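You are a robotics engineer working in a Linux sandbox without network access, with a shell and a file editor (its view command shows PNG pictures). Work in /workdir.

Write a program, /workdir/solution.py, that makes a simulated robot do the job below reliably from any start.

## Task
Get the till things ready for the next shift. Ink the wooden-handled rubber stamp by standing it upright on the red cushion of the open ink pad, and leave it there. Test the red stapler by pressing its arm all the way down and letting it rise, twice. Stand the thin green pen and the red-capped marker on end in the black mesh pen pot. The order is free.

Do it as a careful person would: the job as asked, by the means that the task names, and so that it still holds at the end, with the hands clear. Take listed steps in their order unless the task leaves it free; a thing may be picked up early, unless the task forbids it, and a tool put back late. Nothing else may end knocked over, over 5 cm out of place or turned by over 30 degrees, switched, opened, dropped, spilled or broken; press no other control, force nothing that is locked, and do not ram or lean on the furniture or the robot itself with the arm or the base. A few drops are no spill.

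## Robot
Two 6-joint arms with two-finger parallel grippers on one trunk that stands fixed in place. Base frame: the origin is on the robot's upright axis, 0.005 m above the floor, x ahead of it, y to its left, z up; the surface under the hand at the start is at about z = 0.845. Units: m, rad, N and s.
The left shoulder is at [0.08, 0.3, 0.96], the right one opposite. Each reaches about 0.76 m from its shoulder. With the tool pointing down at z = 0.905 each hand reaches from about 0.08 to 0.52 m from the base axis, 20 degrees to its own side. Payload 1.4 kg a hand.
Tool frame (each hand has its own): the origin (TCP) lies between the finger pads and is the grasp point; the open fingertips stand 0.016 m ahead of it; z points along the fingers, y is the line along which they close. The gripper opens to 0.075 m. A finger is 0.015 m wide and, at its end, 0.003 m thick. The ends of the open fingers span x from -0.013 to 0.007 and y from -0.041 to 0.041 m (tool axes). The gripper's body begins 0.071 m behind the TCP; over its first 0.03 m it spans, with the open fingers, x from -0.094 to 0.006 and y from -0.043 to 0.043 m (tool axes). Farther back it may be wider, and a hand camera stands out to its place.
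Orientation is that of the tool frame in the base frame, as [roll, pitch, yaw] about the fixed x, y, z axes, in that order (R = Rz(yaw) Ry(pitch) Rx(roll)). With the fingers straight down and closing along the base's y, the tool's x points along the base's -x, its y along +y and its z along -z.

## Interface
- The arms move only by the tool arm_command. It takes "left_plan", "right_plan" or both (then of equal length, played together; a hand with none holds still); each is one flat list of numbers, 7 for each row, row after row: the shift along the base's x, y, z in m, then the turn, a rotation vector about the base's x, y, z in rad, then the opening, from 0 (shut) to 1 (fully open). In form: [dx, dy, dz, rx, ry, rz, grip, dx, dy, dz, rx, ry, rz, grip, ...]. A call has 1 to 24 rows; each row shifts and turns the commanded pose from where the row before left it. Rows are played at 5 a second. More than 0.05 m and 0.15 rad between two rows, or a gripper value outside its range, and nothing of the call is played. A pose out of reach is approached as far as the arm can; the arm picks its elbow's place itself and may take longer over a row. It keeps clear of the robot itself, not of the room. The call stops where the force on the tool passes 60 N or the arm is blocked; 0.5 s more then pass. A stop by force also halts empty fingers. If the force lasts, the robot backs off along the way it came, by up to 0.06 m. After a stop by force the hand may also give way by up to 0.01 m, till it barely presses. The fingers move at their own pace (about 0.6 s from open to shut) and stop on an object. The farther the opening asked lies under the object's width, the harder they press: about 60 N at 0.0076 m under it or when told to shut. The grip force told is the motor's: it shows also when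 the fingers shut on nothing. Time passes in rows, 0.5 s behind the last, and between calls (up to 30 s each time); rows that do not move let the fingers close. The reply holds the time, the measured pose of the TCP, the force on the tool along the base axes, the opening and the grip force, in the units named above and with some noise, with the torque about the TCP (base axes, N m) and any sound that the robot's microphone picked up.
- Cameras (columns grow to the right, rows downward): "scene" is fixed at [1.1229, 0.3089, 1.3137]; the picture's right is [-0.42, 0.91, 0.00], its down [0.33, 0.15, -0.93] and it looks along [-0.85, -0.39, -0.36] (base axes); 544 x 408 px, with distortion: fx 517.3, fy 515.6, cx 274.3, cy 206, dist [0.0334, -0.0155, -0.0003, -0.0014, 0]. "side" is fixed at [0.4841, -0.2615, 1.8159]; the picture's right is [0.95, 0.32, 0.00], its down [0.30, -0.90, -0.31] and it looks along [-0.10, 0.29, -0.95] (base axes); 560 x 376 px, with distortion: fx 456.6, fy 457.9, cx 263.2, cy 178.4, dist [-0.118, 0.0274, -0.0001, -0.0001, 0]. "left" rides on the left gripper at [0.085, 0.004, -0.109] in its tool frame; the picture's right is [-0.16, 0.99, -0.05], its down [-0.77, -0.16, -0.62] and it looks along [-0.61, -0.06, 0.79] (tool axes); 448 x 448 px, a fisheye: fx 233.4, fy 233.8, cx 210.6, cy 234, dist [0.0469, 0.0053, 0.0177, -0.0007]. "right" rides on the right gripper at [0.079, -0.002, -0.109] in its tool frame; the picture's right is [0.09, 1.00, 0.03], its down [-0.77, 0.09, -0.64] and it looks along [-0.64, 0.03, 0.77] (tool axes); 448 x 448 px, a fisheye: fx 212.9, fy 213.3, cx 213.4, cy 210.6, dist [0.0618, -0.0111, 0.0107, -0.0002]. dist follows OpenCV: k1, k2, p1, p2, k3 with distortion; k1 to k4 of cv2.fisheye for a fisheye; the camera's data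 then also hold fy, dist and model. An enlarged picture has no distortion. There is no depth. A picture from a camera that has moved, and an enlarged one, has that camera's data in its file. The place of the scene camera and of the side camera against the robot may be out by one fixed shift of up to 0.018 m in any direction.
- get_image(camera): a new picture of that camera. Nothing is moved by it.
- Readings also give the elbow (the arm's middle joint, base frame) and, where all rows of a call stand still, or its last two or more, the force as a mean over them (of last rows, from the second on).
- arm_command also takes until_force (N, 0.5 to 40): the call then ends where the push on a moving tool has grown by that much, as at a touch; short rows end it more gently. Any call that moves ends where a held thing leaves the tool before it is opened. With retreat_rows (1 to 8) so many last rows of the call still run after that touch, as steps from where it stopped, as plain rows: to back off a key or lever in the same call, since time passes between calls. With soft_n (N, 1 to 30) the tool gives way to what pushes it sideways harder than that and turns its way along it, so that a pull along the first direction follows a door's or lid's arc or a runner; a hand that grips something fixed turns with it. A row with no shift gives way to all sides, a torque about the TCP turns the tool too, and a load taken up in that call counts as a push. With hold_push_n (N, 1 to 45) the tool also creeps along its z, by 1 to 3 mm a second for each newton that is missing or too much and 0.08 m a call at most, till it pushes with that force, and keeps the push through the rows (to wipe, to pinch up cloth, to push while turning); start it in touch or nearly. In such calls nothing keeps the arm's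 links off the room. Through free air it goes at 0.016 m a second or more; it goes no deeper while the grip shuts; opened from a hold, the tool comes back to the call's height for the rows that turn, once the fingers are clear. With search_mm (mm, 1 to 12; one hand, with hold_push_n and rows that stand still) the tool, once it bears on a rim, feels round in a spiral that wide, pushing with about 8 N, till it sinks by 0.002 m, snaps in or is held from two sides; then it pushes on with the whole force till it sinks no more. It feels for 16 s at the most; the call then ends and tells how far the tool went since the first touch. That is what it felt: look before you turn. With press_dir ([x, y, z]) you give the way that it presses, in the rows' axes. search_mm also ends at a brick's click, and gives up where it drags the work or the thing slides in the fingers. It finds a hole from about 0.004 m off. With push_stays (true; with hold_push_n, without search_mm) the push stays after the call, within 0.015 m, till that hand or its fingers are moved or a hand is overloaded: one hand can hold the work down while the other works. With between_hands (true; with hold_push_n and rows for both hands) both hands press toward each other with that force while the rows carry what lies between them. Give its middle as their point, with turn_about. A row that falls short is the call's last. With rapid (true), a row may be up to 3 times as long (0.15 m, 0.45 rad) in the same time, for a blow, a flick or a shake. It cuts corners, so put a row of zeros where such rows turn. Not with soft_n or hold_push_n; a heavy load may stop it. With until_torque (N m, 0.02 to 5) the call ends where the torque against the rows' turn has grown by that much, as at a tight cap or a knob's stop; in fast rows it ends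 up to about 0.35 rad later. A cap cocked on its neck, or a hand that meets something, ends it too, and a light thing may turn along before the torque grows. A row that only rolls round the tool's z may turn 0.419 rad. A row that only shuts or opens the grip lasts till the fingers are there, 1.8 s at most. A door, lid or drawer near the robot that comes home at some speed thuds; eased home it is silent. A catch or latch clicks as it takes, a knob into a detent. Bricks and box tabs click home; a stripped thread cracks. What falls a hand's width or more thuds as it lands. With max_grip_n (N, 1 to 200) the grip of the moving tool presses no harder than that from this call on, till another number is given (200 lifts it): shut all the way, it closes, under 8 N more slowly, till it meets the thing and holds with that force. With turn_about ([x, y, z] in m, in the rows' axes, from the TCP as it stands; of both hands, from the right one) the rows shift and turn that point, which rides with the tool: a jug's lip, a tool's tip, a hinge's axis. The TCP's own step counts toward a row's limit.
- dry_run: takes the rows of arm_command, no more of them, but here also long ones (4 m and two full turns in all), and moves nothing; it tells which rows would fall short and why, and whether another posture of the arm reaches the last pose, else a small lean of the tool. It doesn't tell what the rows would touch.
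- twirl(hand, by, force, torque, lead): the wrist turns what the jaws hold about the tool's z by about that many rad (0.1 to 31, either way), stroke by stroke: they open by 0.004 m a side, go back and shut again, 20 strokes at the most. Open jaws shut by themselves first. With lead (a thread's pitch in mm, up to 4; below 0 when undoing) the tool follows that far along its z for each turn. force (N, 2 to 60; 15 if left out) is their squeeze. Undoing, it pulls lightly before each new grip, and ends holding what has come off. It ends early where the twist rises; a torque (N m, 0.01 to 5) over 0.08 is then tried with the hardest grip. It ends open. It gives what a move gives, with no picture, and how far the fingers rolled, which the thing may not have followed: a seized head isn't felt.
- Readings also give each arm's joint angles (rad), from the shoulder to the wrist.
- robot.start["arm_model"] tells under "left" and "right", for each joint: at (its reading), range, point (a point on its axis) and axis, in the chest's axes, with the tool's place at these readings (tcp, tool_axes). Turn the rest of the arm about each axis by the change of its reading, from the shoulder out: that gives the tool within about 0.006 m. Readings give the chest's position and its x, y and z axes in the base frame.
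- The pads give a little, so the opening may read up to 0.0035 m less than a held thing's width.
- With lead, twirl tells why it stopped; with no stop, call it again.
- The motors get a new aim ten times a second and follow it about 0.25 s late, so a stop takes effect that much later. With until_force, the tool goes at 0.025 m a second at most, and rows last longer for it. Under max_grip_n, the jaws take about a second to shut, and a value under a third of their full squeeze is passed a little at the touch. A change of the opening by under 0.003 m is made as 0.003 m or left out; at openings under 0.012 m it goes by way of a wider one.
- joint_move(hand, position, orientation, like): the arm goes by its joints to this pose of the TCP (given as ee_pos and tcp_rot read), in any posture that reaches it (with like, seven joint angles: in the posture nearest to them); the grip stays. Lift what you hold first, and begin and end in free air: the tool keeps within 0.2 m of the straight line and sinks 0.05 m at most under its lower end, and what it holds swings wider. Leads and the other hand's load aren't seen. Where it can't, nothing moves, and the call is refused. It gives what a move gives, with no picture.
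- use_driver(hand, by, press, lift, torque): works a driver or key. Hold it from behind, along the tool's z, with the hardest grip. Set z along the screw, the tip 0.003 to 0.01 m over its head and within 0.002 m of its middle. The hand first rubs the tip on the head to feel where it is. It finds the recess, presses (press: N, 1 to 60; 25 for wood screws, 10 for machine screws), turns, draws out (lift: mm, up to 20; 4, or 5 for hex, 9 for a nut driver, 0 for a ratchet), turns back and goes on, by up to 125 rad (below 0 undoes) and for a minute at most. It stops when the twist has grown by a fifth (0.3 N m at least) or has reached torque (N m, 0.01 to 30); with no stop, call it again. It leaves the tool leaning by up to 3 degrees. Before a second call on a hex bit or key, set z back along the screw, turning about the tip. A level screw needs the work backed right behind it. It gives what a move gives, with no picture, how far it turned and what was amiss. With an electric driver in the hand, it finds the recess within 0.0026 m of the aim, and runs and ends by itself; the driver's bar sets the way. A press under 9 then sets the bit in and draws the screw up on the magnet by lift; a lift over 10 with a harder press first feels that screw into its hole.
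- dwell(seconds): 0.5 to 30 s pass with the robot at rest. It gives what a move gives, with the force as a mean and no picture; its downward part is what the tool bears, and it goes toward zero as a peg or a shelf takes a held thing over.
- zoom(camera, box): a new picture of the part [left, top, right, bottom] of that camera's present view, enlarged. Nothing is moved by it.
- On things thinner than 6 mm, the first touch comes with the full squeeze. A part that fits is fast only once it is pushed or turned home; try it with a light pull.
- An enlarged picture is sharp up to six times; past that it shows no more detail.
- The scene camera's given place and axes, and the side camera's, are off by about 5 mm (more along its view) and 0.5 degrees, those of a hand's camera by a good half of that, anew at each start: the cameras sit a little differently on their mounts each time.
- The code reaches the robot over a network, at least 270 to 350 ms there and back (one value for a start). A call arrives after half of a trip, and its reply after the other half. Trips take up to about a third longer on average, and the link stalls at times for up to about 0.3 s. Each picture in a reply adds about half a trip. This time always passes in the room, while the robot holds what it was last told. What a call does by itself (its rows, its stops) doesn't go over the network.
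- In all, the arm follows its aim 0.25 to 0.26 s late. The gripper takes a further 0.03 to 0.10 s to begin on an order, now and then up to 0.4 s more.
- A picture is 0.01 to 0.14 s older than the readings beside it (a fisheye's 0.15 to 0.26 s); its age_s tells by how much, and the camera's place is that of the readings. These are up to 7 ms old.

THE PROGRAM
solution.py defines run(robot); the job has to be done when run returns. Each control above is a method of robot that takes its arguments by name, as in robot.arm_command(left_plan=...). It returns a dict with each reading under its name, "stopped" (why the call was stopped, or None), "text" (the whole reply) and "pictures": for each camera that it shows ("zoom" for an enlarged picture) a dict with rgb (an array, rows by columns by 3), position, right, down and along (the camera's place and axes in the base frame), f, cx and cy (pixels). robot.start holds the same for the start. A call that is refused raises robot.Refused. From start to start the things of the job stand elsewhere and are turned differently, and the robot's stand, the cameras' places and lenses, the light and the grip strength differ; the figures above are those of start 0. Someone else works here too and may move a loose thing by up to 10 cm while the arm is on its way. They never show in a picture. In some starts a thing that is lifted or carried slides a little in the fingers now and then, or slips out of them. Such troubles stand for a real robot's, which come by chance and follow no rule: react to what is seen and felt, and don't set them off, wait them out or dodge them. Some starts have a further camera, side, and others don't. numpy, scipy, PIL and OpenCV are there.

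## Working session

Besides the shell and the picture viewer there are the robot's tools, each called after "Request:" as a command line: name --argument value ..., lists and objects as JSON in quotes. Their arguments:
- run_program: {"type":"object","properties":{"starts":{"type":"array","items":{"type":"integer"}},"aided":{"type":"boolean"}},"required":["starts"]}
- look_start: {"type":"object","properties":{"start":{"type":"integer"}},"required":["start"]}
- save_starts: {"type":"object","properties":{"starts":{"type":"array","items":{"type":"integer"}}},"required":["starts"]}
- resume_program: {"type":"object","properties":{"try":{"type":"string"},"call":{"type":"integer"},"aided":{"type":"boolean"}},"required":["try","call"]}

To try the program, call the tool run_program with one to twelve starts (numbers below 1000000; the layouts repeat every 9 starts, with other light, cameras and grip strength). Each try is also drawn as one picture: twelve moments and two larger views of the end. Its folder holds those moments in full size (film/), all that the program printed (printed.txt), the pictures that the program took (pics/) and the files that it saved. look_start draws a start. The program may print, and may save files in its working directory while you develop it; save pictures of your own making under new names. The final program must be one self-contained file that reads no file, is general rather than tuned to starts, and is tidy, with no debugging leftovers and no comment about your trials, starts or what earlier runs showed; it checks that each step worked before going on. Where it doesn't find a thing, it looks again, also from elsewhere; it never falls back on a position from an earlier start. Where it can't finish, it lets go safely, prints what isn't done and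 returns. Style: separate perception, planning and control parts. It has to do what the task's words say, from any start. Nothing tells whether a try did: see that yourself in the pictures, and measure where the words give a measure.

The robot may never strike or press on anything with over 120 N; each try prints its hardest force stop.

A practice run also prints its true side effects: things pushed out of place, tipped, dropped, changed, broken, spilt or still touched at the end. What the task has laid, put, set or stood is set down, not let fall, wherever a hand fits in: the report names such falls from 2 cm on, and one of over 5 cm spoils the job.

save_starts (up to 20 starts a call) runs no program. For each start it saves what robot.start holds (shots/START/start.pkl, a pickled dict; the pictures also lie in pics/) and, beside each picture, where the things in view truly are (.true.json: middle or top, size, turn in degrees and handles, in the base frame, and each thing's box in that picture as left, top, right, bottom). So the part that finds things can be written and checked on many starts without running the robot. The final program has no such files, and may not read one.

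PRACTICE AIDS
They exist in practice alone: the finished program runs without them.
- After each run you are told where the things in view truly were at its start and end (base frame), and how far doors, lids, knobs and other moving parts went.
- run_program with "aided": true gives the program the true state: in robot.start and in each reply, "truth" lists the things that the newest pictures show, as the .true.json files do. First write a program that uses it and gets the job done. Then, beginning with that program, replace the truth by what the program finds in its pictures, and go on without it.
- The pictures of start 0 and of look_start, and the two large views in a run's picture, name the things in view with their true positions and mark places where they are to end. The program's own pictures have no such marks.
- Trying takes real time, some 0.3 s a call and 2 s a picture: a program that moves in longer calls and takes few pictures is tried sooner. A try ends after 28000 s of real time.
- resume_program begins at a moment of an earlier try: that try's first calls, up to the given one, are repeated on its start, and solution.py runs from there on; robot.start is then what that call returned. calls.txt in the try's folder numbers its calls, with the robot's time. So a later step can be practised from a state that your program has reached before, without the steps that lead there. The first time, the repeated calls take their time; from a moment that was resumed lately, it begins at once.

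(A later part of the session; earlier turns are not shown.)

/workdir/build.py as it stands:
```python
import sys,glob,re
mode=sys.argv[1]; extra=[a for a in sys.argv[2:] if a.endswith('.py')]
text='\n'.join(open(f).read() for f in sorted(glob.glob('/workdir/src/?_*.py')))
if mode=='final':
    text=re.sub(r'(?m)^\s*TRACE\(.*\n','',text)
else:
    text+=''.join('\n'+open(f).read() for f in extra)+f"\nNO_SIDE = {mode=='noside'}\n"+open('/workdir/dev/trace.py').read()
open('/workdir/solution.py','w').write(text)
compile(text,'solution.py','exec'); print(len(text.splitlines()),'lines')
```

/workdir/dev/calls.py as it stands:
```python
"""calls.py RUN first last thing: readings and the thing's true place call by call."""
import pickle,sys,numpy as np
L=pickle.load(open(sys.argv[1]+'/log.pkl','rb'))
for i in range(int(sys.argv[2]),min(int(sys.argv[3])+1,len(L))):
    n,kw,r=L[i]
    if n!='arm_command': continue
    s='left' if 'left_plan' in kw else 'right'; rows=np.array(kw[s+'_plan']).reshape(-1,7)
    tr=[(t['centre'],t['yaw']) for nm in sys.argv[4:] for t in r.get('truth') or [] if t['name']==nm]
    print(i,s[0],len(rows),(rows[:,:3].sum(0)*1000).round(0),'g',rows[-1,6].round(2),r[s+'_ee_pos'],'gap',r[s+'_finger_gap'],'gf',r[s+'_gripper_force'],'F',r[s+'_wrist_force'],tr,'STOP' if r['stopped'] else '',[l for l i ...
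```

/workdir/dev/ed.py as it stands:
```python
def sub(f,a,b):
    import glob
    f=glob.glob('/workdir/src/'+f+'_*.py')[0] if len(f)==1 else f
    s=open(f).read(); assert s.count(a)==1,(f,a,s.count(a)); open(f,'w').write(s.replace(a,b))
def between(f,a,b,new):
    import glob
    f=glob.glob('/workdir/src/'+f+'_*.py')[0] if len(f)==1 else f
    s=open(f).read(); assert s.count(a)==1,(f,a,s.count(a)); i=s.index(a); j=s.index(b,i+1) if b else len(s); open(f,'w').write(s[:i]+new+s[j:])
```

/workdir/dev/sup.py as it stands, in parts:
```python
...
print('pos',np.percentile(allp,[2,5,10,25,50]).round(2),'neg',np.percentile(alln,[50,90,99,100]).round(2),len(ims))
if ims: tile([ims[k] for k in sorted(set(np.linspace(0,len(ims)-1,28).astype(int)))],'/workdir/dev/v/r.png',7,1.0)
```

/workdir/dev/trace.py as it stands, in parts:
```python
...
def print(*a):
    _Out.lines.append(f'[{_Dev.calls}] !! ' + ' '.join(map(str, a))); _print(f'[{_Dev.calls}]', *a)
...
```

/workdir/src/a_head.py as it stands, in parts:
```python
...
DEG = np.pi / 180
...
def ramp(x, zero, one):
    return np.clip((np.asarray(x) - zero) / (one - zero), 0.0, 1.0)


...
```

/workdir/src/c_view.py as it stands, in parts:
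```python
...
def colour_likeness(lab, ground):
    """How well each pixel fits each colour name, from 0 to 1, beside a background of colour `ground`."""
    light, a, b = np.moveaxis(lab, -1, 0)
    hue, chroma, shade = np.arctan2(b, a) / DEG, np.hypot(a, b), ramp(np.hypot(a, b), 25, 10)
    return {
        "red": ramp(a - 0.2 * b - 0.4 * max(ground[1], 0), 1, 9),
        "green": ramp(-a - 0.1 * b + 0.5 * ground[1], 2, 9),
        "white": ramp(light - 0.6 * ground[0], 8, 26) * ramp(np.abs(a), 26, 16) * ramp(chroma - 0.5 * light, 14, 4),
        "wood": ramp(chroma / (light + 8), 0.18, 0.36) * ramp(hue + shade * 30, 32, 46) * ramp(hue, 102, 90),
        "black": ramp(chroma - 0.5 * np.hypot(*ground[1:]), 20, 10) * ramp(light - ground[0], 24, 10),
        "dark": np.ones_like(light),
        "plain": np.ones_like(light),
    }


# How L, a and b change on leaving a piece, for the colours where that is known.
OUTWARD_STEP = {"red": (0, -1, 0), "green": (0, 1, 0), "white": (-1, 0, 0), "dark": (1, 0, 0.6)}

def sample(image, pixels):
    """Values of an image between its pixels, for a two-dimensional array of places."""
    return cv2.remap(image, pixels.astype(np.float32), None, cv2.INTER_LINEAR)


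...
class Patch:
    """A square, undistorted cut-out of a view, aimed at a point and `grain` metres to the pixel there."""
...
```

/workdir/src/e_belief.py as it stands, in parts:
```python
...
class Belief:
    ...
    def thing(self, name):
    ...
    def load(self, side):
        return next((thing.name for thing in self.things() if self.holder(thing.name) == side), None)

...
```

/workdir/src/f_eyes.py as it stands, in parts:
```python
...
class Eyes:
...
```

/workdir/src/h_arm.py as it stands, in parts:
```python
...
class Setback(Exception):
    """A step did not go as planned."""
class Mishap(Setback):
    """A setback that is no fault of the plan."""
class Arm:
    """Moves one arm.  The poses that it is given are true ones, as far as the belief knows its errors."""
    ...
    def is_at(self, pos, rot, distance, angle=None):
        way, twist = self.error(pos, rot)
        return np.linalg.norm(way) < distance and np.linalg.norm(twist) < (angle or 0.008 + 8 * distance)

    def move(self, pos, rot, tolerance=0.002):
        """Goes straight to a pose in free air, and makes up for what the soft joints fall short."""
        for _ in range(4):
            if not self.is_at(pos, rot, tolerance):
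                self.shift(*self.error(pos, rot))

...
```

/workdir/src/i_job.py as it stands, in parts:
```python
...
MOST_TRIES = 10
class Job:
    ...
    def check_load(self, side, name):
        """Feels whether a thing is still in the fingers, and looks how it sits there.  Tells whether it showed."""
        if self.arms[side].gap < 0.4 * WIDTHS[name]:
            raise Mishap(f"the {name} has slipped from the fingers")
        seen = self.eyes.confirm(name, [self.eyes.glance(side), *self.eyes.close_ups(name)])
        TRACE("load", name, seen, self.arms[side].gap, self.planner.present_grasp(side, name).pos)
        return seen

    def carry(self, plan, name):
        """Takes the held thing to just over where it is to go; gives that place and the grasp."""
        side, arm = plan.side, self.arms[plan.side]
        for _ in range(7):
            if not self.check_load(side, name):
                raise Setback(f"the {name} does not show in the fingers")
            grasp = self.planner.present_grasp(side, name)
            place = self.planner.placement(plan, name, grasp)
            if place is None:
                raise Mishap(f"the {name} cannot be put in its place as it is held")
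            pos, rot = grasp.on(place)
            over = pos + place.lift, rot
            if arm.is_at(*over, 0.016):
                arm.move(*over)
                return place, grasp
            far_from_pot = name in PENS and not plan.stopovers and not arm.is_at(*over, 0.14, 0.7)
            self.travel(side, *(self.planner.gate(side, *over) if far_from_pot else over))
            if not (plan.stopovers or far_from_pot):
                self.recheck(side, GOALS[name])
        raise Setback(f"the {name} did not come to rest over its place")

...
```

View /workdir/dev/v/r.png

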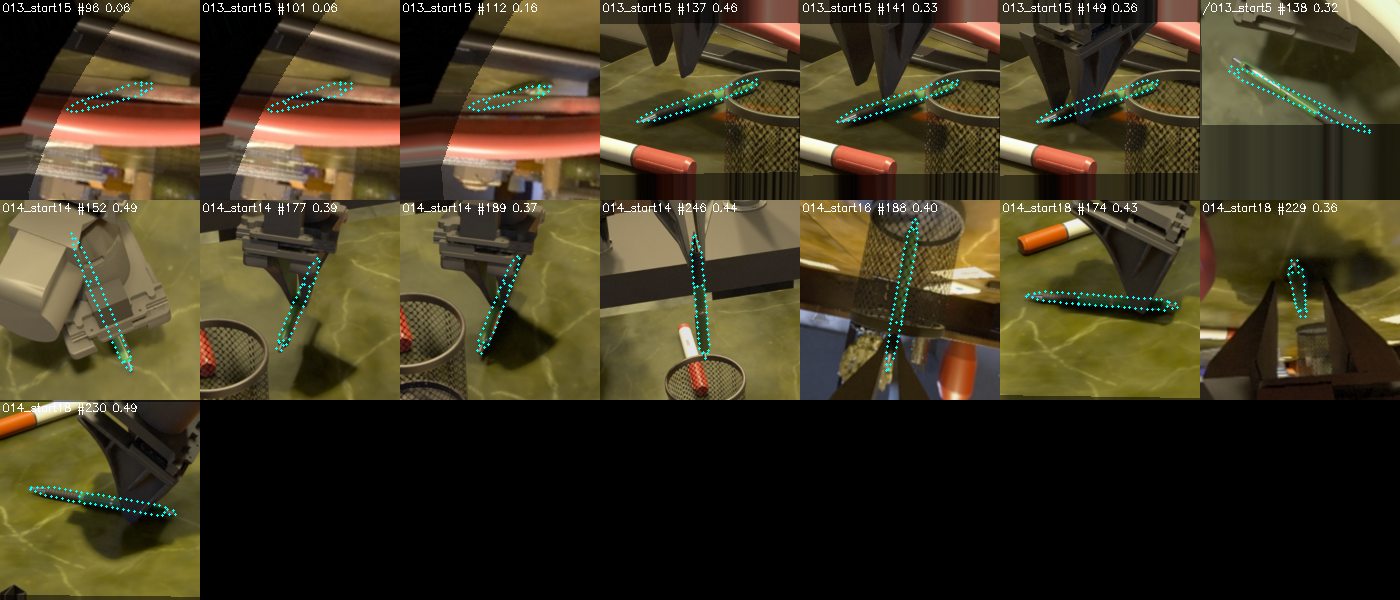

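```bash
cd /workdir; cat > dev/e1.py <<'EOF'
_cl=colour_likeness
def colour_likeness(lab, ground):
    d=_cl(lab,ground); light,a,b=np.moveaxis(lab,-1,0)
    lit=ramp(light,-16,26).clip(0.3)
    d['green']=ramp((-a-0.1*b)/lit+0.5*ground[1],2,9)
    return d
EOF
cat > dev/e2.py <<'EOF'
def edge_strength(self, colour, pixels, normals, smear=(0,)):
        along = normals[..., ::-1] * [1, -1]
        dx, dy = (np.mean([sample(slope, pixels + k * along) for k in smear], 0) for slope in self.slopes)
        across = dx * normals[..., :1] + dy * normals[..., 1:]
        squared = (across ** 2).sum(-1)
        facing = squared / ((dx ** 2 + dy ** 2).sum(-1) + 1e-6)
        if colour=='green':
            step=np.maximum((across @ np.float32([(0,1,0),(0.2,0.7,0.5)]).T).max(-1),0)
        elif colour in OUTWARD_STEP:
            step = np.maximum(across @ np.float32(OUTWARD_STEP[colour]), 0)
        else:
            step = np.sqrt(squared) * (1.6 if colour == "black" else 1.0)
        return step * facing ** 4, sample(self.likeness[colour], pixels - 1.7 * normals)
Patch.edge_strength=edge_strength
EOF
(timeout 540 python dev/sup.py pen dev/e1.py > /tmp/a1 &  timeout 540 python dev/sup.py pen dev/e2.py > /tmp/a2; wait); timeout 540 python dev/sup.py pen dev/e1.py dev/e2.py > /tmp/a3; tail -n 9 /tmp/a[123]
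```

```text
==> /tmp/a1 <==
013_start15  hand n32 0.56/0.85  scene n23 0.49/0.85  side n17 0.78/0.88
013_start5   hand n26 0.66/0.83  scene n13 0.76/0.81  side n11 0.63/0.80
014_start13  hand n38 0.83/0.90  potted n2 0.76/0.80  scene n26 0.67/0.86  side n20 0.85/0.94
014_start14  hand n36 0.69/0.79  potted n5 0.42/0.72  scene n20 0.52/0.73  side n14 0.58/0.79
014_start16  hand n22 0.70/0.89  potted n14 0.63/0.73  scene n11 0.80/0.85  side n10 0.86/0.92
014_start17  hand n24 0.68/0.83  potted n8 0.28/0.71  scene n17 0.69/0.76  side n9 0.84/0.91
014_start18  hand n33 0.71/0.85  potted n5 0.45/0.57  scene n24 0.55/0.75  side n21 0.71/0.81
014_start7   hand n18 0.68/0.84  potted n10 0.21/0.60  scene n11 0.82/0.86  side n8 0.79/0.93
pos [0.35 0.54 0.63 0.74 0.84] neg [0.03 0.19 0.66 0.78] 12

==> /tmp/a2 <==
013_start15  hand n32 0.54/0.85  scene n23 0.47/0.85  side n17 0.78/0.88
013_start5   hand n26 0.68/0.82  scene n13 0.76/0.80  side n11 0.63/0.80
014_start13  hand n38 0.83/0.90  potted n2 0.76/0.80  scene n26 0.67/0.86  side n20 0.85/0.94
014_start14  hand n36 0.69/0.78  potted n5 0.41/0.71  scene n20 0.51/0.73  side n14 0.58/0.79
014_start16  hand n22 0.70/0.89  potted n14 0.62/0.73  scene n11 0.71/0.85  side n10 0.85/0.91
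014_start17  hand n24 0.68/0.83  potted n8 0.27/0.71  scene n17 0.68/0.76  side n9 0.84/0.91
014_start18  hand n33 0.70/0.85  potted n5 0.41/0.54  scene n24 0.51/0.75  side n21 0.65/0.80
014_start7   hand n18 0.68/0.85  potted n10 0.18/0.57  scene n11 0.81/0.86  side n8 0.79/0.93
pos [0.34 0.53 0.61 0.74 0.84] neg [0.03 0.2  0.66 0.78] 14

==> /tmp/a3 <==
013_start15  hand n32 0.56/0.85  scene n23 0.48/0.85  side n17 0.78/0.88
013_start5   hand n26 0.68/0.83  scene n13 0.76/0.81  side n11 0.63/0.80
014_start13  hand n38 0.83/0.90  potted n2 0.76/0.80  scene n26 0.67/0.86  side n20 0.85/0.94
014_start14  hand n36 0.69/0.79  potted n5 0.42/0.72  scene n20 0.60/0.73  side n14 0.58/0.79
014_start16  hand n22 0.70/0.89  potted n14 0.68/0.73  scene n11 0.80/0.85  side n10 0.86/0.91
014_start17  hand n24 0.68/0.83  potted n8 0.32/0.71  scene n17 0.71/0.76  side n9 0.84/0.91
014_start18  hand n33 0.72/0.85  potted n5 0.48/0.57  scene n24 0.57/0.79  side n21 0.71/0.81
014_start7   hand n18 0.68/0.85  potted n10 0.24/0.61  scene n11 0.82/0.86  side n8 0.79/0.93
pos [0.35 0.55 0.66 0.74 0.84] neg [0.03 0.2  0.66 0.78] 12
```

```bash
cd /workdir/dev; cat > p.py <<'EOF'
from ed import *
sub('c','''    hue, chroma, shade = np.arctan2(b, a) / DEG, np.hypot(a, b), ramp(np.hypot(a, b), 25, 10)
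''','''    hue, chroma, shade = np.arctan2(b, a) / DEG, np.hypot(a, b), ramp(np.hypot(a, b), 25, 10)
    lit = ramp(light, -16, 26)      # colours fade in shadow
''')
sub('c','''ramp(-a - 0.1 * b + 0.5 * ground[1], 2, 9)''','''ramp((-a - 0.1 * b) / lit + 0.5 * ground[1], 2, 9)''')
sub('c','''# How L, a and b change on leaving a piece, for the colours where that is known.
OUTWARD_STEP = {"red": (0, -1, 0), "green": (0, 1, 0), "white": (-1, 0, 0), "dark": (1, 0, 0.6)}''','''# How L, a and b may change on leaving a piece, for the colours where that is known.
OUTWARD_STEPS = {"red": [(0, -1, 0)], "green": [(0, 1, 0), (0.2, 0.7, 0.5)], "white": [(-1, 0, 0)],
                 "dark": [(1, 0, 0.6)]}''')
sub('c','''        if colour in OUTWARD_STEP:
            step = np.maximum(across @ np.float32(OUTWARD_STEP[colour]), 0)''','''        if colour in OUTWARD_STEPS:
            step = (across @ np.float32(OUTWARD_STEPS[colour]).T).max(-1, initial=0)''')
EOF
python p.py; cd ..; sed -i "s#'/workdir/dev/v/r.png'#f'/workdir/dev/v/{name}.png'#" dev/sup.py; (python dev/sup.py marker > /tmp/a1 & python dev/sup.py stamp > /tmp/a2; wait);  (python dev/sup.py pot > /tmp/a3 & python dev/sup.py pad > /tmp/a4; wait); tail -n 9 /tmp/a[1234]
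```

```text
==> /tmp/a1 <==
013_start15  hand n49 0.84/0.93  scene n22 0.61/0.83  side n12 0.67/0.91
013_start5   hand n29 0.89/0.94  scene n14 0.50/0.67  side n9 0.79/0.95
014_start13  hand n27 0.76/0.87  potted n4 0.63/0.68  scene n8 0.73/0.80  side n11 0.79/0.89
014_start14  hand n30 0.81/0.93  potted n4 0.53/0.72  scene n12 0.56/0.84  side n10 0.86/0.96
014_start16  hand n52 0.60/0.88  scene n32 0.42/0.59  side n21 0.74/0.95
014_start17  hand n43 0.72/0.92  potted n4 0.49/0.69  scene n21 0.61/0.79  side n5 0.83/0.87
014_start18  hand n30 0.74/0.89  potted n1 0.86/0.86  scene n6 0.67/0.92  side n6 0.88/0.91
014_start7   hand n38 0.62/0.90  potted n3 0.66/0.69  scene n21 0.42/0.56  side n12 0.70/0.91
pos [0.42 0.49 0.6  0.78 0.89] neg [0.   0.12 0.44 0.7 ] 28

==> /tmp/a2 <==
013_start15  hand n43 0.60/0.74  scene n14 0.81/0.83  side n10 0.82/0.92
013_start5   hand n29 0.51/0.80  scene n13 0.65/0.67  side n7 0.84/0.87
014_start13  hand n43 0.61/0.78  scene n15 0.68/0.78  side n10 0.81/0.88
014_start14  hand n25 0.60/0.86  scene n14 0.79/0.83  side n6 0.85/0.85
014_start16  hand n34 0.67/0.76  scene n15 0.68/0.76  side n9 0.83/0.86
014_start17  hand n35 0.69/0.85  scene n15 0.75/0.82  side n7 0.88/0.88
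014_start18  hand n26 0.62/0.80  scene n15 0.80/0.86  side n11 0.85/0.95
014_start7   hand n17 0.69/0.78  scene n11 0.72/0.82  side n4 0.87/0.90
pos [0.5  0.6  0.65 0.73 0.82] neg [0.16 0.31 0.5  0.57] 9

==> /tmp/a3 <==
013_start15  hand n19 0.49/0.73  scene n12 0.82/0.90  side n12 0.70/0.79
013_start5   hand n44 0.70/0.82  scene n14 0.91/0.91  side n13 0.70/0.73
014_start13  hand n46 0.57/0.79  scene n10 0.85/0.90  side n11 0.72/0.77
014_start14  hand n41 0.78/0.84  scene n12 0.88/0.92  side n12 0.82/0.84
014_start16  hand n59 0.68/0.81  scene n12 0.92/0.95  side n12 0.87/0.90
014_start17  hand n31 0.64/0.79  scene n11 0.87/0.91  side n7 0.82/0.87
014_start18  hand n43 0.54/0.78  scene n8 0.90/0.95  side n7 0.85/0.86
014_start7   hand n48 0.72/0.83  scene n11 0.93/0.95  side n10 0.80/0.84
pos [0.5  0.64 0.68 0.77 0.84] neg [0.17 0.34 0.48 0.58] 11

==> /tmp/a4 <==
013_start15  hand n35 0.82/0.92  scene n10 0.73/0.87  side n10 0.60/0.96
013_start5   hand n34 0.69/0.94  scene n9 0.96/0.97  side n8 0.78/0.95
014_start13  hand n41 0.87/0.93  scene n9 0.92/0.93  side n9 0.97/0.97
014_start14  hand n33 0.46/0.97  scene n9 0.95/0.96  side n9 0.75/0.98
014_start16  hand n34 0.23/0.76  scene n12 0.95/0.95  side n11 0.97/0.97
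014_start17  hand n43 0.89/0.93  scene n10 0.81/0.95  side n7 0.97/0.97
014_start18  hand n30 0.56/0.96  scene n10 0.95/0.95  side n11 0.97/0.98
014_start7   hand n20 0.34/0.92  scene n6 0.81/0.97  side n4 0.96/0.97
pos [0.14 0.48 0.65 0.87 0.95] neg [0.01 0.35 0.72 0.77] 22
```

View /workdir/dev/v/marker.png

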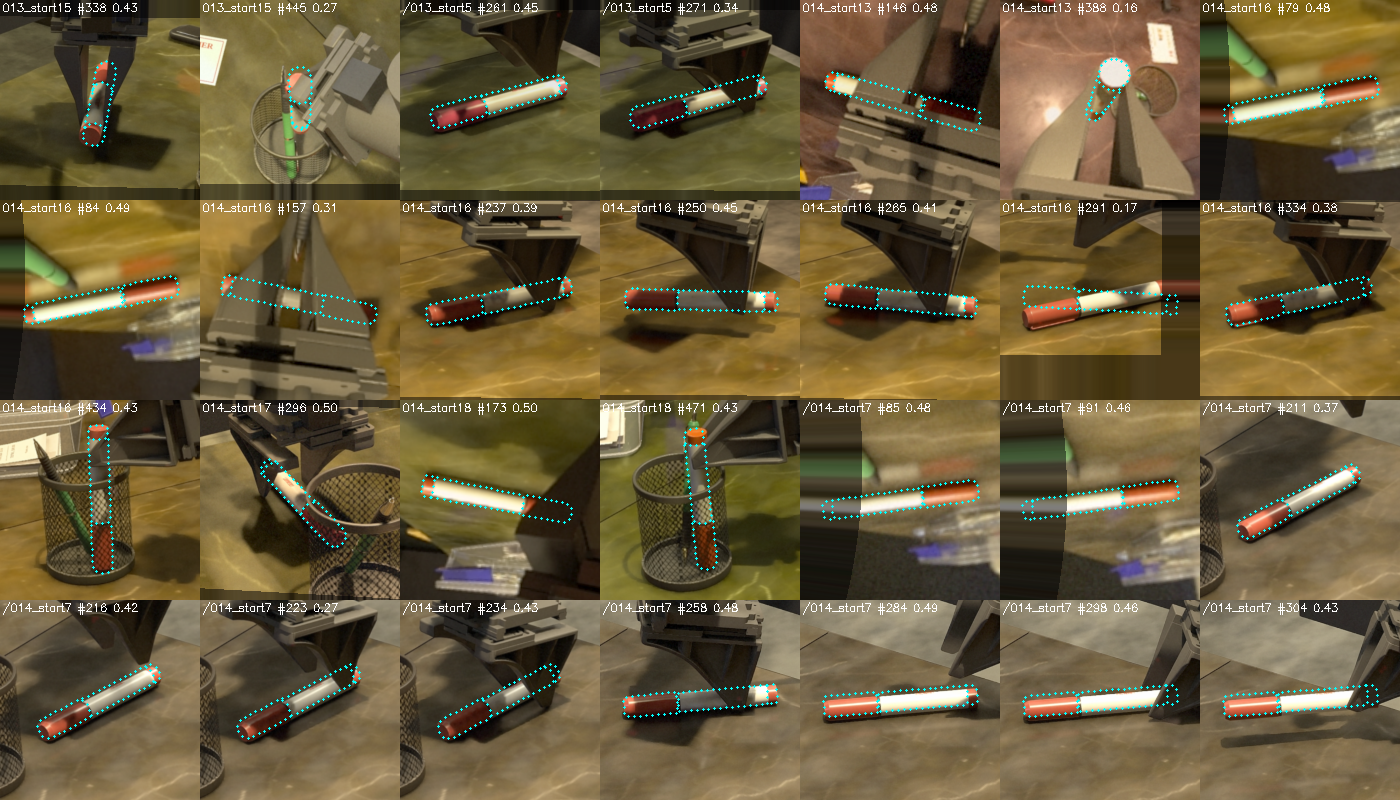

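```bash
cd /workdir; cat > dev/e1.py <<'EOF'
_es=Patch.edge_strength
def edge_strength(self, colour, pixels, normals, smear=(0,)):
    s,l=_es(self,colour,pixels,normals,smear)
    return s,np.maximum(l,sample(self.likeness[colour],pixels-0.003/self.grain*normals))
Patch.edge_strength=edge_strength
EOF
cat > dev/e2.py <<'EOF'
OUTWARD_STEPS['white']=[(-1,0,0),(0.2,0,0.6)]
OUTWARD_STEPS['red']=[(0,-1,0),(0.4,-0.8,0)]
EOF
cat > dev/e3.py <<'EOF'
_cl=colour_likeness
def colour_likeness(lab, ground):
    d=_cl(lab,ground); light,a,b=np.moveaxis(lab,-1,0)
    lit=ramp(light,-16,26); chroma=np.hypot(a,b)
    d['red']=ramp((a - 0.2 * b)/lit - 0.4 * max(ground[1], 0), 1, 9)
    d['white']=ramp(light - 0.5 * ground[0], -4, 22) * ramp(np.abs(a), 26, 16) * ramp(chroma - 0.5 * light, 14, 4)
    return d
EOF
(python dev/sup.py marker dev/e1.py > /tmp/a1 & python dev/sup.py marker dev/e1.py dev/e2.py > /tmp/a2; wait);  (python dev/sup.py marker dev/e1.py dev/e2.py dev/e3.py > /tmp/a3 & python dev/sup.py pen dev/e1.py > /tmp/a4; wait); tail -n 9 /tmp/a[1234]
```

```text
==> /tmp/a1 <==
013_start15  hand n49 0.87/0.93  scene n22 0.62/0.83  side n12 0.68/0.92
013_start5   hand n29 0.89/0.94  scene n14 0.52/0.72  side n9 0.80/0.98
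014_start13  hand n27 0.76/0.87  potted n4 0.64/0.71  scene n8 0.75/0.80  side n11 0.79/0.89
014_start14  hand n30 0.81/0.93  potted n4 0.54/0.73  scene n12 0.57/0.85  side n10 0.87/0.96
014_start16  hand n52 0.60/0.89  scene n32 0.45/0.65  side n21 0.78/0.95
014_start17  hand n43 0.73/0.92  potted n4 0.49/0.69  scene n21 0.64/0.82  side n5 0.84/0.87
014_start18  hand n30 0.74/0.91  potted n1 0.87/0.87  scene n6 0.70/0.92  side n6 0.89/0.91
014_start7   hand n38 0.63/0.90  potted n3 0.70/0.74  scene n21 0.44/0.60  side n12 0.82/0.92
pos [0.44 0.5  0.62 0.8  0.89] neg [0.   0.12 0.44 0.7 ] 21

==> /tmp/a2 <==
013_start15  hand n49 0.87/0.93  scene n22 0.63/0.84  side n12 0.75/0.92
013_start5   hand n29 0.89/0.94  scene n14 0.53/0.73  side n9 0.80/0.98
014_start13  hand n27 0.77/0.87  potted n4 0.65/0.71  scene n8 0.76/0.80  side n11 0.79/0.90
014_start14  hand n30 0.81/0.94  potted n4 0.58/0.75  scene n12 0.58/0.85  side n10 0.87/0.96
014_start16  hand n52 0.76/0.89  scene n32 0.46/0.67  side n21 0.78/0.95
014_start17  hand n43 0.73/0.93  potted n4 0.50/0.70  scene n21 0.69/0.82  side n5 0.87/0.91
014_start18  hand n30 0.74/0.91  potted n1 0.87/0.87  scene n6 0.73/0.92  side n6 0.89/0.92
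014_start7   hand n38 0.67/0.91  potted n3 0.72/0.76  scene n21 0.46/0.63  side n12 0.82/0.92
pos [0.45 0.56 0.64 0.81 0.9 ] neg [0.01 0.17 0.44 0.7 ] 15

==> /tmp/a3 <==
013_start15  hand n49 0.87/0.94  scene n22 0.65/0.86  side n12 0.75/0.92
013_start5   hand n29 0.90/0.94  scene n14 0.55/0.83  side n9 0.80/0.98
014_start13  hand n27 0.79/0.88  potted n4 0.71/0.74  scene n8 0.78/0.81  side n11 0.79/0.90
014_start14  hand n30 0.85/0.94  potted n4 0.64/0.80  scene n12 0.73/0.85  side n10 0.88/0.96
014_start16  hand n52 0.77/0.90  scene n32 0.56/0.72  side n21 0.83/0.95
014_start17  hand n43 0.73/0.93  potted n4 0.55/0.76  scene n21 0.74/0.85  side n5 0.87/0.92
014_start18  hand n30 0.74/0.91  potted n1 0.87/0.87  scene n6 0.76/0.92  side n6 0.90/0.92
014_start7   hand n38 0.67/0.91  potted n3 0.76/0.79  scene n21 0.47/0.69  side n12 0.84/0.93
pos [0.49 0.62 0.7  0.83 0.9 ] neg [0.02 0.18 0.44 0.7 ] 11

==> /tmp/a4 <==
013_start15  hand n32 0.59/0.85  scene n23 0.48/0.85  side n17 0.78/0.88
013_start5   hand n26 0.69/0.83  scene n13 0.76/0.82  side n11 0.63/0.80
014_start13  hand n38 0.83/0.90  potted n2 0.76/0.80  scene n26 0.68/0.86  side n20 0.85/0.94
014_start14  hand n36 0.69/0.79  potted n5 0.42/0.72  scene n20 0.67/0.77  side n14 0.65/0.83
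014_start16  hand n22 0.71/0.89  potted n14 0.72/0.73  scene n11 0.82/0.86  side n10 0.87/0.93
014_start17  hand n24 0.68/0.83  potted n8 0.38/0.71  scene n17 0.73/0.77  side n9 0.84/0.91
014_start18  hand n33 0.72/0.85  potted n5 0.48/0.57  scene n24 0.59/0.80  side n21 0.71/0.81
014_start7   hand n18 0.68/0.86  potted n10 0.24/0.63  scene n11 0.82/0.86  side n8 0.79/0.93
pos [0.38 0.57 0.68 0.75 0.84] neg [0.03 0.2  0.66 0.78] 8
```

```bash
cd /workdir/dev; cat > p.py <<'EOF'
from ed import *
sub('c','''ramp(a - 0.2 * b - 0.4 * max(ground[1], 0), 1, 9)''','''ramp((a - 0.2 * b) / lit - 0.4 * max(ground[1], 0), 1, 9)''')
sub('c','''ramp(light - 0.6 * ground[0], 8, 26)''','''ramp(light - 0.5 * ground[0], -2, 24)''')
sub('c','''OUTWARD_STEPS = {"red": [(0, -1, 0)], "green": [(0, 1, 0), (0.2, 0.7, 0.5)], "white": [(-1, 0, 0)],
                 "dark": [(1, 0, 0.6)]}''','''OUTWARD_STEPS = {"red": [(0, -1, 0), (0.4, -0.8, 0)], "green": [(0, 1, 0), (0.2, 0.7, 0.5)],
                 "white": [(-1, 0, 0), (0.2, 0, 0.6)], "dark": [(1, 0, 0.6)]}''')
EOF
python p.py; cd ..; grep -H "Setback" runs/01[0-5]*/printed.txt | sed 's/printed.txt://; s/; the commanded.*//' | cut -c1-170; for d in runs/015_*; do echo $d; grep "\] plan\|down at\|load .* False\|touched" $d/trace.txt | sed 's/\[[ 0-9.-]*\]//; s/ t[0-9]*\]/]/' | cut -c1-60 | tr '\n' ';' ; echo; done
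```

```text
runs/010_start3/Setback in standing the pen in the pot: the fingers missed the pen
runs/011_start10/[272] Setback in standing the marker in the pot: the marker has been moved
runs/011_start5/[194] Setback in standing the marker in the pot: the left hand did not arrive
runs/011_start5/[203] Setback in standing the marker in the pot: the left hand did not arrive
runs/011_start5/[212] Setback in standing the marker in the pot: the left hand did not arrive
runs/011_start5/[221] Setback in standing the marker in the pot: the left hand did not arrive
runs/011_start5/[231] Setback in standing the marker in the pot: the left hand did not arrive
runs/011_start5/[240] Setback in standing the marker in the pot: the left hand did not arrive
runs/011_start7/[39] Setback in pressing the stapler twice: the stapler has shifted
runs/011_start7/[76] Setback in pressing the stapler twice: the stapler's arm did not go all the way down
runs/011_start7/[394] Setback in pressing the stapler twice: the stapler has shifted
runs/011_start8/[136] Setback in standing the pen in the pot: the pen has been moved
runs/011_start9/[124] Setback in standing the pen in the pot: the pen has been moved
runs/012_start5/[102] Setback in standing the stamp on the ink pad: the stamp is out of sight
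runs/012_start7/[140] Setback in standing the pen in the pot: no hand gets at the pen
runs/012_start7/[148] Setback in standing the pen in the pot: no hand gets at the pen
runs/012_start7/[288] Setback in standing the pen in the pot: no hand gets at the pen
runs/012_start7/[298] Setback in standing the pen in the pot: no hand gets at the pen
runs/012_start7/[308] Setback in standing the pen in the pot: no hand gets at the pen
runs/012_start7/[318] Setback in standing the pen in the pot: no hand gets at the pen
runs/013_start13/[144] Setback in standing the pen in the pot: the pen is no longer where it was
runs/013_start13/[186] Setback in standing the pen in the pot: stopped in row 9 (right hand): the held thing left the tool
runs/013_start13/[324] Setback in standing the pen in the pot: no hand gets at the pen
runs/013_start13/[334] Setback in standing the pen in the pot: no hand gets at the pen
runs/013_start13/[344] Setback in standing the pen in the pot: no hand gets at the pen
runs/013_start13/[354] Setback in standing the pen in the pot: no hand gets at the pen
runs/013_start14/[31] Setback in pressing the stapler twice: the stapler's arm was not felt where it was seen
runs/013_start14/[63] Setback in pressing the stapler twice: the stapler's arm was not felt where it was seen
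runs/013_start14/[244] Setback in standing the marker in the pot: stopped in row 3 (left hand): the held thing left the tool
runs/013_start15/[215] Setback in standing the pen in the pot: stopped in row 5 (right hand): the held thing left the tool
runs/013_start15/[395] Setback in standing the marker in the pot: stopped in row 11 (right hand): the held thing left the tool
runs/013_start16/[234] Setback in standing the marker in the pot: the marker has slipped from the fingers
runs/013_start5/[142] Setback in standing the pen in the pot: the pen is no longer where it was
runs/013_start7/[313] Setback in standing the marker in the pot: stopped in row 1 (right hand): the held thing left the tool
runs/014_start13/[151] Setback in standing the pen in the pot: stopped in row 2 (right hand): the held thing left the tool
runs/014_start13/[195] Setback in standing the pen in the pot: stopped in row 9 (right hand): the held thing left the tool
runs/014_start14/[132] Setback in standing the pen in the pot: the pen is no longer where it was
runs/014_start16/[296] Setback in standing the marker in the pot: the marker is no longer where it was
runs/014_start18/[139] Setback in standing the pen in the pot: the pen is no longer where it was
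runs/014_start18/[180] Setback in standing the pen in the pot: the pen does not show in the fingers
runs/015_start19/[212] Setback in standing the marker in the pot: the marker is no longer where it was
runs/015_start21/[287] Setback in standing the marker in the pot: the marker is no longer where it was
runs/015_start21/[390] Setback in standing the marker in the pot: stopped in row 4 (right hand): the held thing left the tool
runs/015_start22/[163] Setback in standing the pen in the pot: stopped in row 18 (right hand): the held thing left the tool
runs/015_start22/[205] Setback in standing the pen in the pot: stopped in row 6 (right hand): the held thing left the tool
runs/015_start23/[134] Setback in standing the pen in the pot: the pen is no longer where it was
runs/015_start24/[350] Setback in standing the marker in the pot: the marker is no longer where it was
runs/015_start19
[10] plan stapler 0.0852 right  0.085 None;[26] stapler touched 0.0011;[42] stapler touched 0.0027;[65] plan stamp 0.0296 left  0.0 None;[82] down at grasp stamp -0.0019;[111] down at place stamp -0.0019 0.0072;[127] plan pen 1.6759 right  0.0069 None;[148] down at grasp pen -0.0031;[185] load pen False 0.0086 ;[185] down at place pen 0.0007 0.0038;[203] plan marker 3.7606 right  0.0625 stopover;[224] plan marker 3.5396 right  0.0625 stopover;[244] down at grasp marker -0.0007;[270] down at place marker -0.0044 0.0019;[286] plan marker 1.9658 right  0.1111 None;[307] down at grasp marker -0.0003;[345] load marker False 0.0164 ;[345] down at place marker 0.002 0.0026;
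runs/015_start20
[10] plan stapler 0.01 left  0.01 None;[25] stapler touched 0.0046;[41] stapler touched 0.0022;[65] plan stamp 0.3878 left  0.0 None;[81] down at grasp stamp -0.0018;[110] down at place stamp -0.001 0.0077;[126] plan pen 0.5362 right  0.0278 None;[151] down at grasp pen -0.0036;[191] down at place pen -0.0047 0.002;[209] plan marker 3.7541 right  0.0069 stopover;[234] down at grasp marker -0.0041;[259] down at place marker -0.0038 0.0025;[275] plan marker 2.1091 right  0.0278 None;[296] down at grasp marker -0.0035;[336] down at place marker -0.0019 0.0026;
runs/015_start21
[10] plan stapler 0.0196 left  0.0183 None;[27] stapler touched 0.0032;[43] stapler touched 0.002;[67] plan stamp 0.483 left  0.0 None;[86] down at grasp stamp 0.0003;[115] down at place stamp -0.0007 0.0033;[131] plan pen 1.566 right  0.0069 None;[152] down at grasp pen -0.0056;[191] down at place pen 0.0 0.0034;[209] plan marker 2.6851 right  0.0625 stopover;[230] down at grasp marker -0.0031;[255] down at place marker -0.0063 0.004;[273] plan marker 1.299 right  0.0625 None;[299] plan marker 2.9797 right  0.1111 stopover;[320] down at grasp marker -0.0015;[344] down at place marker -0.0059 0.0037;[359] plan marker 1.343 right  0.1111 None;[380] down at grasp marker -0.0018;[405] plan marker 1.4881 right  0.0625 None;[429] down at grasp marker -0.0039;[469] down at place marker 0.0006 0.007;
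runs/015_start22
[10] plan stapler 0.0561 right  0.0433 None;[26] stapler touched 0.0039;[42] stapler touched 0.0036;[66] plan stamp 0.0 right  0.0 None;[81] down at grasp stamp 0.001;[117] down at place stamp 0.0022 0.0032;[132] plan pen 0.5171 right  0.0278 None;[153] down at grasp pen -0.0018;[175] plan pen 0.5984 right  0.0069 None;[195] down at grasp pen -0.0018;[218] plan pen 0.8027 right  0.0069 None;[242] down at grasp pen -0.0036;[285] down at place pen -0.0032 0.001;[303] plan marker 3.5837 right  0.0 stopover;[323] down at grasp marker -0.0017;[348] down at place marker -0.003 0.002;[364] plan marker 1.9056 right  0.0278 None;[384] down at grasp marker -0.0021;[424] down at place marker -0.0056 0.0012;
runs/015_start23
[10] plan stapler 0.01 left  0.01 None;[24] stapler touched 0.0048;[39] stapler touched 0.0049;[62] plan stamp 0.0 left  0.0 None;[80] down at grasp stamp 0.0002;[109] down at place stamp -0.0005 0.0044;[125] plan pen 1.8052 right  0.0278 None;[144] plan pen 2.0401 right  0.1111 stopover;[167] down at grasp pen -0.0012;[192] down at place pen 0.0 0.0013;[206] plan pen 0.3668 right  0.1111 None;[226] down at grasp pen 0.0008;[269] down at place pen -0.0039 0.0068;[287] plan marker 2.7401 left  0.1736 None;[307] down at grasp marker -0.0;[357] down at place marker 0.0018 0.0051;
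runs/015_start24
[10] plan stapler 0.0361 left  0.0183 None;[27] stapler touched 0.0004;[43] stapler touched -0.0005;[66] plan stamp 1.8072 left  0.8 None;[81] down at grasp stamp 0.0008;[115] down at place stamp -0.0011 0.0043;[131] plan pen 2.0412 right  0.0625 stopover;[154] down at grasp pen -0.0018;[181] down at place pen -0.0064 0.0034;[196] plan pen 0.4274 right  0.1111 None;[217] down at grasp pen 0.0003;[261] down at place pen 0.0068 0.0046;[278] plan marker 3.3938 right  0.0069 stopover;[299] down at grasp marker -0.003;[324] down at place marker -0.005 0.0037;[340] plan marker 1.8815 right  0.0278 None;[363] plan marker 3.0494 right  0.0625 None;[384] down at grasp marker -0.0013;[433] down at place marker 0.0006 0.0032;
runs/015_start25
[10] plan stapler 0.1686 left  0.165 None;[24] stapler touched 0.0038;[40] stapler touched 0.0022;[63] plan stamp 1.0145 left  0.8 None;[84] down at grasp stamp 0.0008;[115] down at place stamp -0.0006 0.0008;[131] plan pen 0.7649 right  0.0278 None;[154] down at grasp pen 0.0009;[191] down at place pen -0.0003 0.0027;[208] plan marker 3.5841 right  0.0278 stopover;[233] down at grasp marker 0.002;[256] down at place marker -0.0027 0.0019;[272] plan marker 2.0759 right  0.0278 None;[293] down at grasp marker 0.0002;[331] down at place marker -0.0017 0.0017;
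runs/015_start26
[10] plan stapler 0.01 left  0.01 None;[27] stapler touched 0.0026;[43] stapler touched 0.0046;[65] plan stamp 0.1488 left  0.0 None;[83] down at grasp stamp -0.0016;[110] down at place stamp -0.0007 0.0014;[126] plan pen 1.9708 right  0.0069 stopover;[148] down at grasp pen -0.001;[174] down at place pen -0.0028 0.0024;[188] plan pen 0.4664 right  0.1111 None;[209] down at grasp pen 0.0004;[250] down at place pen -0.0021 0.0028;[268] plan marker 3.5059 right  0.0 stopover;[288] down at grasp marker -0.0025;[315] down at place marker -0.0021 0.0016;[331] plan marker 2.0032 right  0.0278 None;[352] down at grasp marker -0.0025;[391] down at place marker -0.0021 0.0026;
```

```bash
cd /workdir; python dev/calls.py runs/015_start22 156 166 pen; python dev/calls.py runs/015_start22 198 208 pen; python dev/calls.py runs/015_start21 383 393 "marker pen"; grep -h "\] load\|\] grasp" runs/015_start2[12]/trace.txt | cut -c1-100; python - <<'EOF'
import pickle
L=pickle.load(open('/workdir/runs/015_start22/log.pkl','rb'))
print(L[163][2]['text'][:1500])
EOF
```

```text
157 r 2 [0. 0. 0.] g 0.0 [0.4503, -0.2073, 0.8657] gap 0.0084 gf 40.5 F [-1.6, -0.8, 2.5] [([0.443, -0.161, 0.855], -85.0)]  []
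158 r 3 [ 0.  0. 28.] g 0.0 [0.4455, -0.2076, 0.8792] gap 0.0084 gf 40.0 F [0.1, 0.2, -3.7] [([0.438, -0.161, 0.868], -85.0)]  []
159 r 2 [ 5.  0. 14.] g 0.0 [0.4511, -0.2081, 0.8945] gap 0.0084 gf 40.6 F [-2.6, 0.4, -2.3] [([0.444, -0.161, 0.883], -85.0)]  []
163 r 24 [ 69. -76. 152.] g 0.0 [0.5093, -0.2553, 0.9714] gap 0.0 gf 42.1 F [-0.9, -0.8, -0.2] [([0.516, -0.242, 0.854], -68.0)] STOP []
164 r 2 [0. 0. 0.] g 0.2 [0.5093, -0.2556, 0.9714] gap 0.0149 gf 0.0 F [-0.6, 0.4, 0.1] [([0.516, -0.242, 0.854], -68.0)]  []
165 r 14 [-134.   72.  110.] g 0.2 [0.3791, -0.1834, 1.0809] gap 0.0149 gf 0.1 F [3.5, 1.8, 3.0] [([0.516, -0.242, 0.854], -68.0)]  []
166 r 2 [0. 0. 0.] g 1.0 [0.3773, -0.1827, 1.0797] gap 0.075 gf 0.1 F [1.0, -0.1, 1.0] [([0.516, -0.242, 0.854], -68.0)]  []
199 r 2 [0. 0. 0.] g 0.0 [0.5015, -0.2013, 0.8648] gap 0.0122 gf 31.1 F [-2.1, -0.2, 2.1] [([0.52, -0.241, 0.855], -68.0)]  []
200 r 3 [ 0.  0. 28.] g 0.0 [0.4963, -0.2031, 0.8801] gap 0.0122 gf 30.7 F [-4.9, -2.1, -2.5] [([0.515, -0.243, 0.869], -68.0)]  []
201 r 2 [ 5.  2. 13.] g 0.0 [0.501, -0.2014, 0.8899] gap 0.0122 gf 30.4 F [4.7, 2.0, -1.2] [([0.519, -0.241, 0.878], -68.0)]  []
205 r 24 [ 18. -89. 120.] g 0.0 [0.5122, -0.2201, 0.9192] gap 0.0 gf 4.7 F [-0.5, -0.5, -0.7] [([0.516, -0.253, 0.854], -78.0)] STOP []
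206 r 2 [0. 0. 0.] g 0.2 [0.5121, -0.2199, 0.9192] gap 0.0149 gf 0.0 F [-1.5, -0.5, -0.7] [([0.516, -0.253, 0.854], -78.0)]  []
207 r 5 [ 0.  0. 50.] g 0.2 [0.5117, -0.2213, 0.9694] gap 0.0149 gf 0.0 F [-7.9, -2.3, -3.1] [([0.516, -0.253, 0.854], -78.0)]  []
208 r 16 [-137.   34.  111.] g 0.2 [0.3759, -0.1884, 1.0791] gap 0.0149 gf 0.1 F [1.6, -0.1, 1.2] [([0.516, -0.253, 0.854], -78.0)]  []
384 r 2 [0. 0. 0.] g 0.0 [0.5325, -0.0927, 0.8631] gap 0.015 gf 39.7 F [-4.3, -1.4, 2.1] [([0.534, -0.053, 0.85], 90.0)]  []
385 r 3 [ 0.  0. 28.] g 0.0 [0.5279, -0.0939, 0.876] gap 0.015 gf 32.5 F [-0.1, 0.6, -1.4] [([0.529, -0.055, 0.858], 90.0)]  []
386 r 2 [ 4.  1. 15.] g 0.0 [0.531, -0.0941, 0.8848] gap 0.015 gf 32.7 F [3.6, 1.1, -1.9] [([0.532, -0.055, 0.866], 90.0)]  []
390 r 24 [  9. -47. 125.] g 0.0 [0.5341, -0.0925, 0.9056] gap 0.0 gf 21.3 F [-0.5, -0.2, 0.0] [([0.533, -0.058, 0.85], 92.0)] STOP []
391 r 2 [0. 0. 0.] g 0.2 [0.5341, -0.0926, 0.9056] gap 0.015 gf 0.0 F [-0.2, 0.2, -0.1] [([0.533, -0.058, 0.85], 92.0)]  []
392 r 5 [ 0.  0. 50.] g 0.2 [0.5334, -0.0938, 0.9508] gap 0.015 gf 0.0 F [-3.2, -0.8, -2.6] [([0.533, -0.058, 0.85], 92.0)]  []
393 r 20 [-157.  -91.  131.] g 0.2 [0.3776, -0.1834, 1.0871] gap 0.015 gf 0.0 F [4.9, 1.9, 4.3] [([0.533, -0.058, 0.85], 92.0)]  []
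[90 t146] grasp [0.22  0.466 0.001] 0.0996 [-2.068  0.515  2.129]
[95 t149] load stamp True 0.0301 [0.002 0.002 0.055]
[102 t154] load stamp True 0.0301 [0.002 0.002 0.055]
[115 t170] load stamp True 0.0301 [0.002 0.002 0.054]
[156 t227] grasp [0.807 0.021 0.013] -0.3835 [-0.744  0.808  7.345]
[161 t230] load pen True 0.0077 [ 0.043 -0.     0.009]
[166 t240] load pen True 0.0077 [ 0.044 -0.     0.009]
[173 t246] load pen True 0.0077 [0.044 0.    0.009]
[191 t268] load pen True 0.0077 [ 0.044 -0.     0.009]
[234 t332] grasp [-0.212 -0.707 -0.004] -0.0171 [ 1.847 -0.738  6.691]
[239 t335] load marker True 0.015 [-0.033  0.     0.007]
[243 t340] load marker True 0.015 [-0.033 -0.     0.007]
[255 t352] load marker True 0.015 [-0.033 -0.     0.007]
[324 t475] grasp [ 0.08   0.944 -0.013] -0.1188 [ 3.771  0.947 10.194]
[328 t476] load marker True 0.0146 [-0.039 -0.     0.01 ]
[332 t484] load marker True 0.0146 [-0.039 -0.     0.011]
[344 t497] load marker True 0.0146 [-0.037 -0.     0.011]
[384 t561] grasp [-1.103  0.001 -0.005] 0.0931 [-2.384 -1.103  6.252]
[389 t564] load marker True 0.015 [-0.045 -0.     0.009]
[433 t639] grasp [-1.275 -0.041 -0.003] -0.0947 [-1.529 -1.276  5.595]
[438 t642] load marker True 0.015 [-0.045  0.     0.006]
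[443 t653] load marker True 0.015 [-0.048 -0.     0.008]
[450 t659] load marker True 0.015 [-0.047 -0.     0.008]
[469 t683] load marker True 0.015 [-0.047 -0.     0.007]
[85 t131] grasp [-0.011  0.767  0.   ] -0.2072 [-2.8    0.767  2.377]
[90 t134] load stamp True 0.0304 [-0.002  0.004  0.058]
[97 t140] load stamp True 0.0304 [-0.002  0.004  0.059]
[104 t146] load stamp True 0.0304 [-0.002  0.005  0.059]
[117 t160] load stamp True 0.0304 [-0.002  0.005  0.059]
[157 t216] grasp [ 1.047  0.106 -0.003] -0.6195 [-1.837  1.052  9.807]
[162 t218] load pen True 0.0084 [0.048 0.    0.011]
[199 t281] grasp [-2.326 -0.965 -0.013] 0.3196 [-1.033  2.518 10.174]
[204 t284] load pen True 0.0122 [-0.048 -0.001  0.011]
[246 t352] grasp [1.559 0.323 0.001] -0.1112 [-0.809 -1.592  8.72 ]
[251 t354] load pen True 0.0118 [-0.047 -0.001  0.01 ]
[256 t368] load pen True 0.0118 [-0.047 -0.001  0.01 ]
[263 t374] load pen True 0.0118 [-0.046 -0.001  0.009]
[285 t400] load pen True 0.0118 [-0.046 -0.001  0.009]
[327 t465] grasp [ 0.012 -0.137  0.001] 0.4786 [-0.006 -0.138  6.267]
[332 t468] load marker True 0.0164 [ 0.002 -0.001  0.007]
[336 t476] load marker True 0.0164 [ 0.002 -0.     0.007]
[348 t488] load marker True 0.0164 [ 0.002 -0.     0.007]
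[388 t557] grasp [-1.058 -0.009 -0.005] -0.4511 [-1.135  1.058  6.112]
[393 t560] load marker True 0.0197 [ 0.05  -0.001  0.007]
[398 t570] load marker True 0.0197 [ 0.049 -0.001  0.005]
[405 t576] load marker True 0.0197 [ 0.049 -0.001  0.005]
[424 t599] load marker True 0.0197 [ 0.048 -0.001  0.004]
t: 225.9
left_ee_pos: [0.3748, 0.3243, 1.086]
left_tcp_rot: [3.116, 0.647, -3.082]
left_wrist_force: [-0.1, -0.1, -0.2]
left_torque: [-0.05, 0.0, -0.04]
left_finger_gap: 0.075
left_gripper_force: 0.1
left_joint angles: [-0.065, -0.197, 0.0, 1.663, 1.028, 1.593, -0.003]
left_elbow: [0.0279, 0.2979, 1.2191]
right_ee_pos: [0.5093, -0.2553, 0.9714]
right_tcp_rot: [2.819, 0.546, 2.014]
right_wrist_force: [-0.9, -0.8, -0.2]
right_torque: [-0.01, 0.0, -0.03]
right_finger_gap: 0.0
right_gripper_force: 42.1
right_joint angles: [0.161, 0.309, 0.0, 1.573, 0.759, 1.967, 1.094]
right_elbow: [0.1591, -0.284, 1.2109]
right joints allow a turn about the tool's z of: [0.873, -3.316]
chest position: [-0.0001, 0.0001, 0.96]
chest axes: [[1.0, 0.0, 0.0], [0.0, 1.0, 0.0], [0.0, 0.0, 1.0]]
stopped in row 18 (right hand): the held thing left the tool; the commanded pose is now the measured one
```

```bash
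cd /workdir; cat > dev/inject.py <<'EOF'
# development only: lets go of the load at random moments
_INJ = dict(skip=("stapler", "stamp"), drops={"pen": 3, "marker": 3, "stamp": 0}, span=(0.14, 0.42))
_play, _init, _grasp = Arm.play, Job.__init__, Eyes.note_grasp
_state = {}
def _init2(self, robot):
    _init(self, robot)
    for n in _INJ["skip"]: self.tries[n] = MOST_TRIES
    _state.update(rng=np.random.default_rng(int(abs(robot.start["pictures"]["scene"]["position"][0]) * 1e4)), left=dict(_INJ["drops"]), way=None)
def _grasp2(self, side, thing):
    _grasp(self, side, thing)
    span = (0.03, 0.25) if thing.name == "stamp" else _INJ["span"]
    _state["way"] = _state["rng"].uniform(*span) if _state["left"][thing.name] else None
def _play2(self, steps, **options):
    name = self.belief.load(self.side)
    if name and _state["way"] is not None and self.opening == 0:
        run = np.cumsum(np.linalg.norm(np.array(steps)[:, :3], axis=1))
        if run[-1] > _state["way"]:
            _play(self, steps[:int(np.searchsorted(run, _state["way"])) + 1], **options)
            _state["way"] = None; _state["left"][name] -= 1
            print("TEST DROP", name, self.belief.thing(name).pos.round(3), self.belief.thing(name).rot[:, 0].round(2))
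            self.opening = self.gap + 0.005; _play(self, [np.zeros(6)]); self.opening = 0; _play(self, [np.zeros(6)] * 2)
            raise Mishap("test drop")
        _state["way"] -= run[-1]
    _play(self, steps, **options)
Arm.play, Job.__init__, Eyes.note_grasp = _play2, _init2, _grasp2
EOF
cd dev; cat > p.py <<'EOF'
from ed import *
sub('i','''        side, arm = plan.side, self.arms[plan.side]
        for _ in range(7):
            if not self.check_load(side, name):
                raise Setback(f"the {name} does not show in the fingers")
            grasp''','''        side, arm = plan.side, self.arms[plan.side]
        for _ in range(7):
            seen = self.check_load(side, name)
            grasp''')
sub('i','''            if arm.is_at(*over, 0.016):
                arm.move(*over)
''','''            if arm.is_at(*over, 0.016):
                if not seen:
                    raise Setback(f"the {name} does not show in the fingers")
                arm.move(*over)
''')
EOF
python p.py; cd ..; python build.py dev dev/inject.py
```

```text
1891 lines
```

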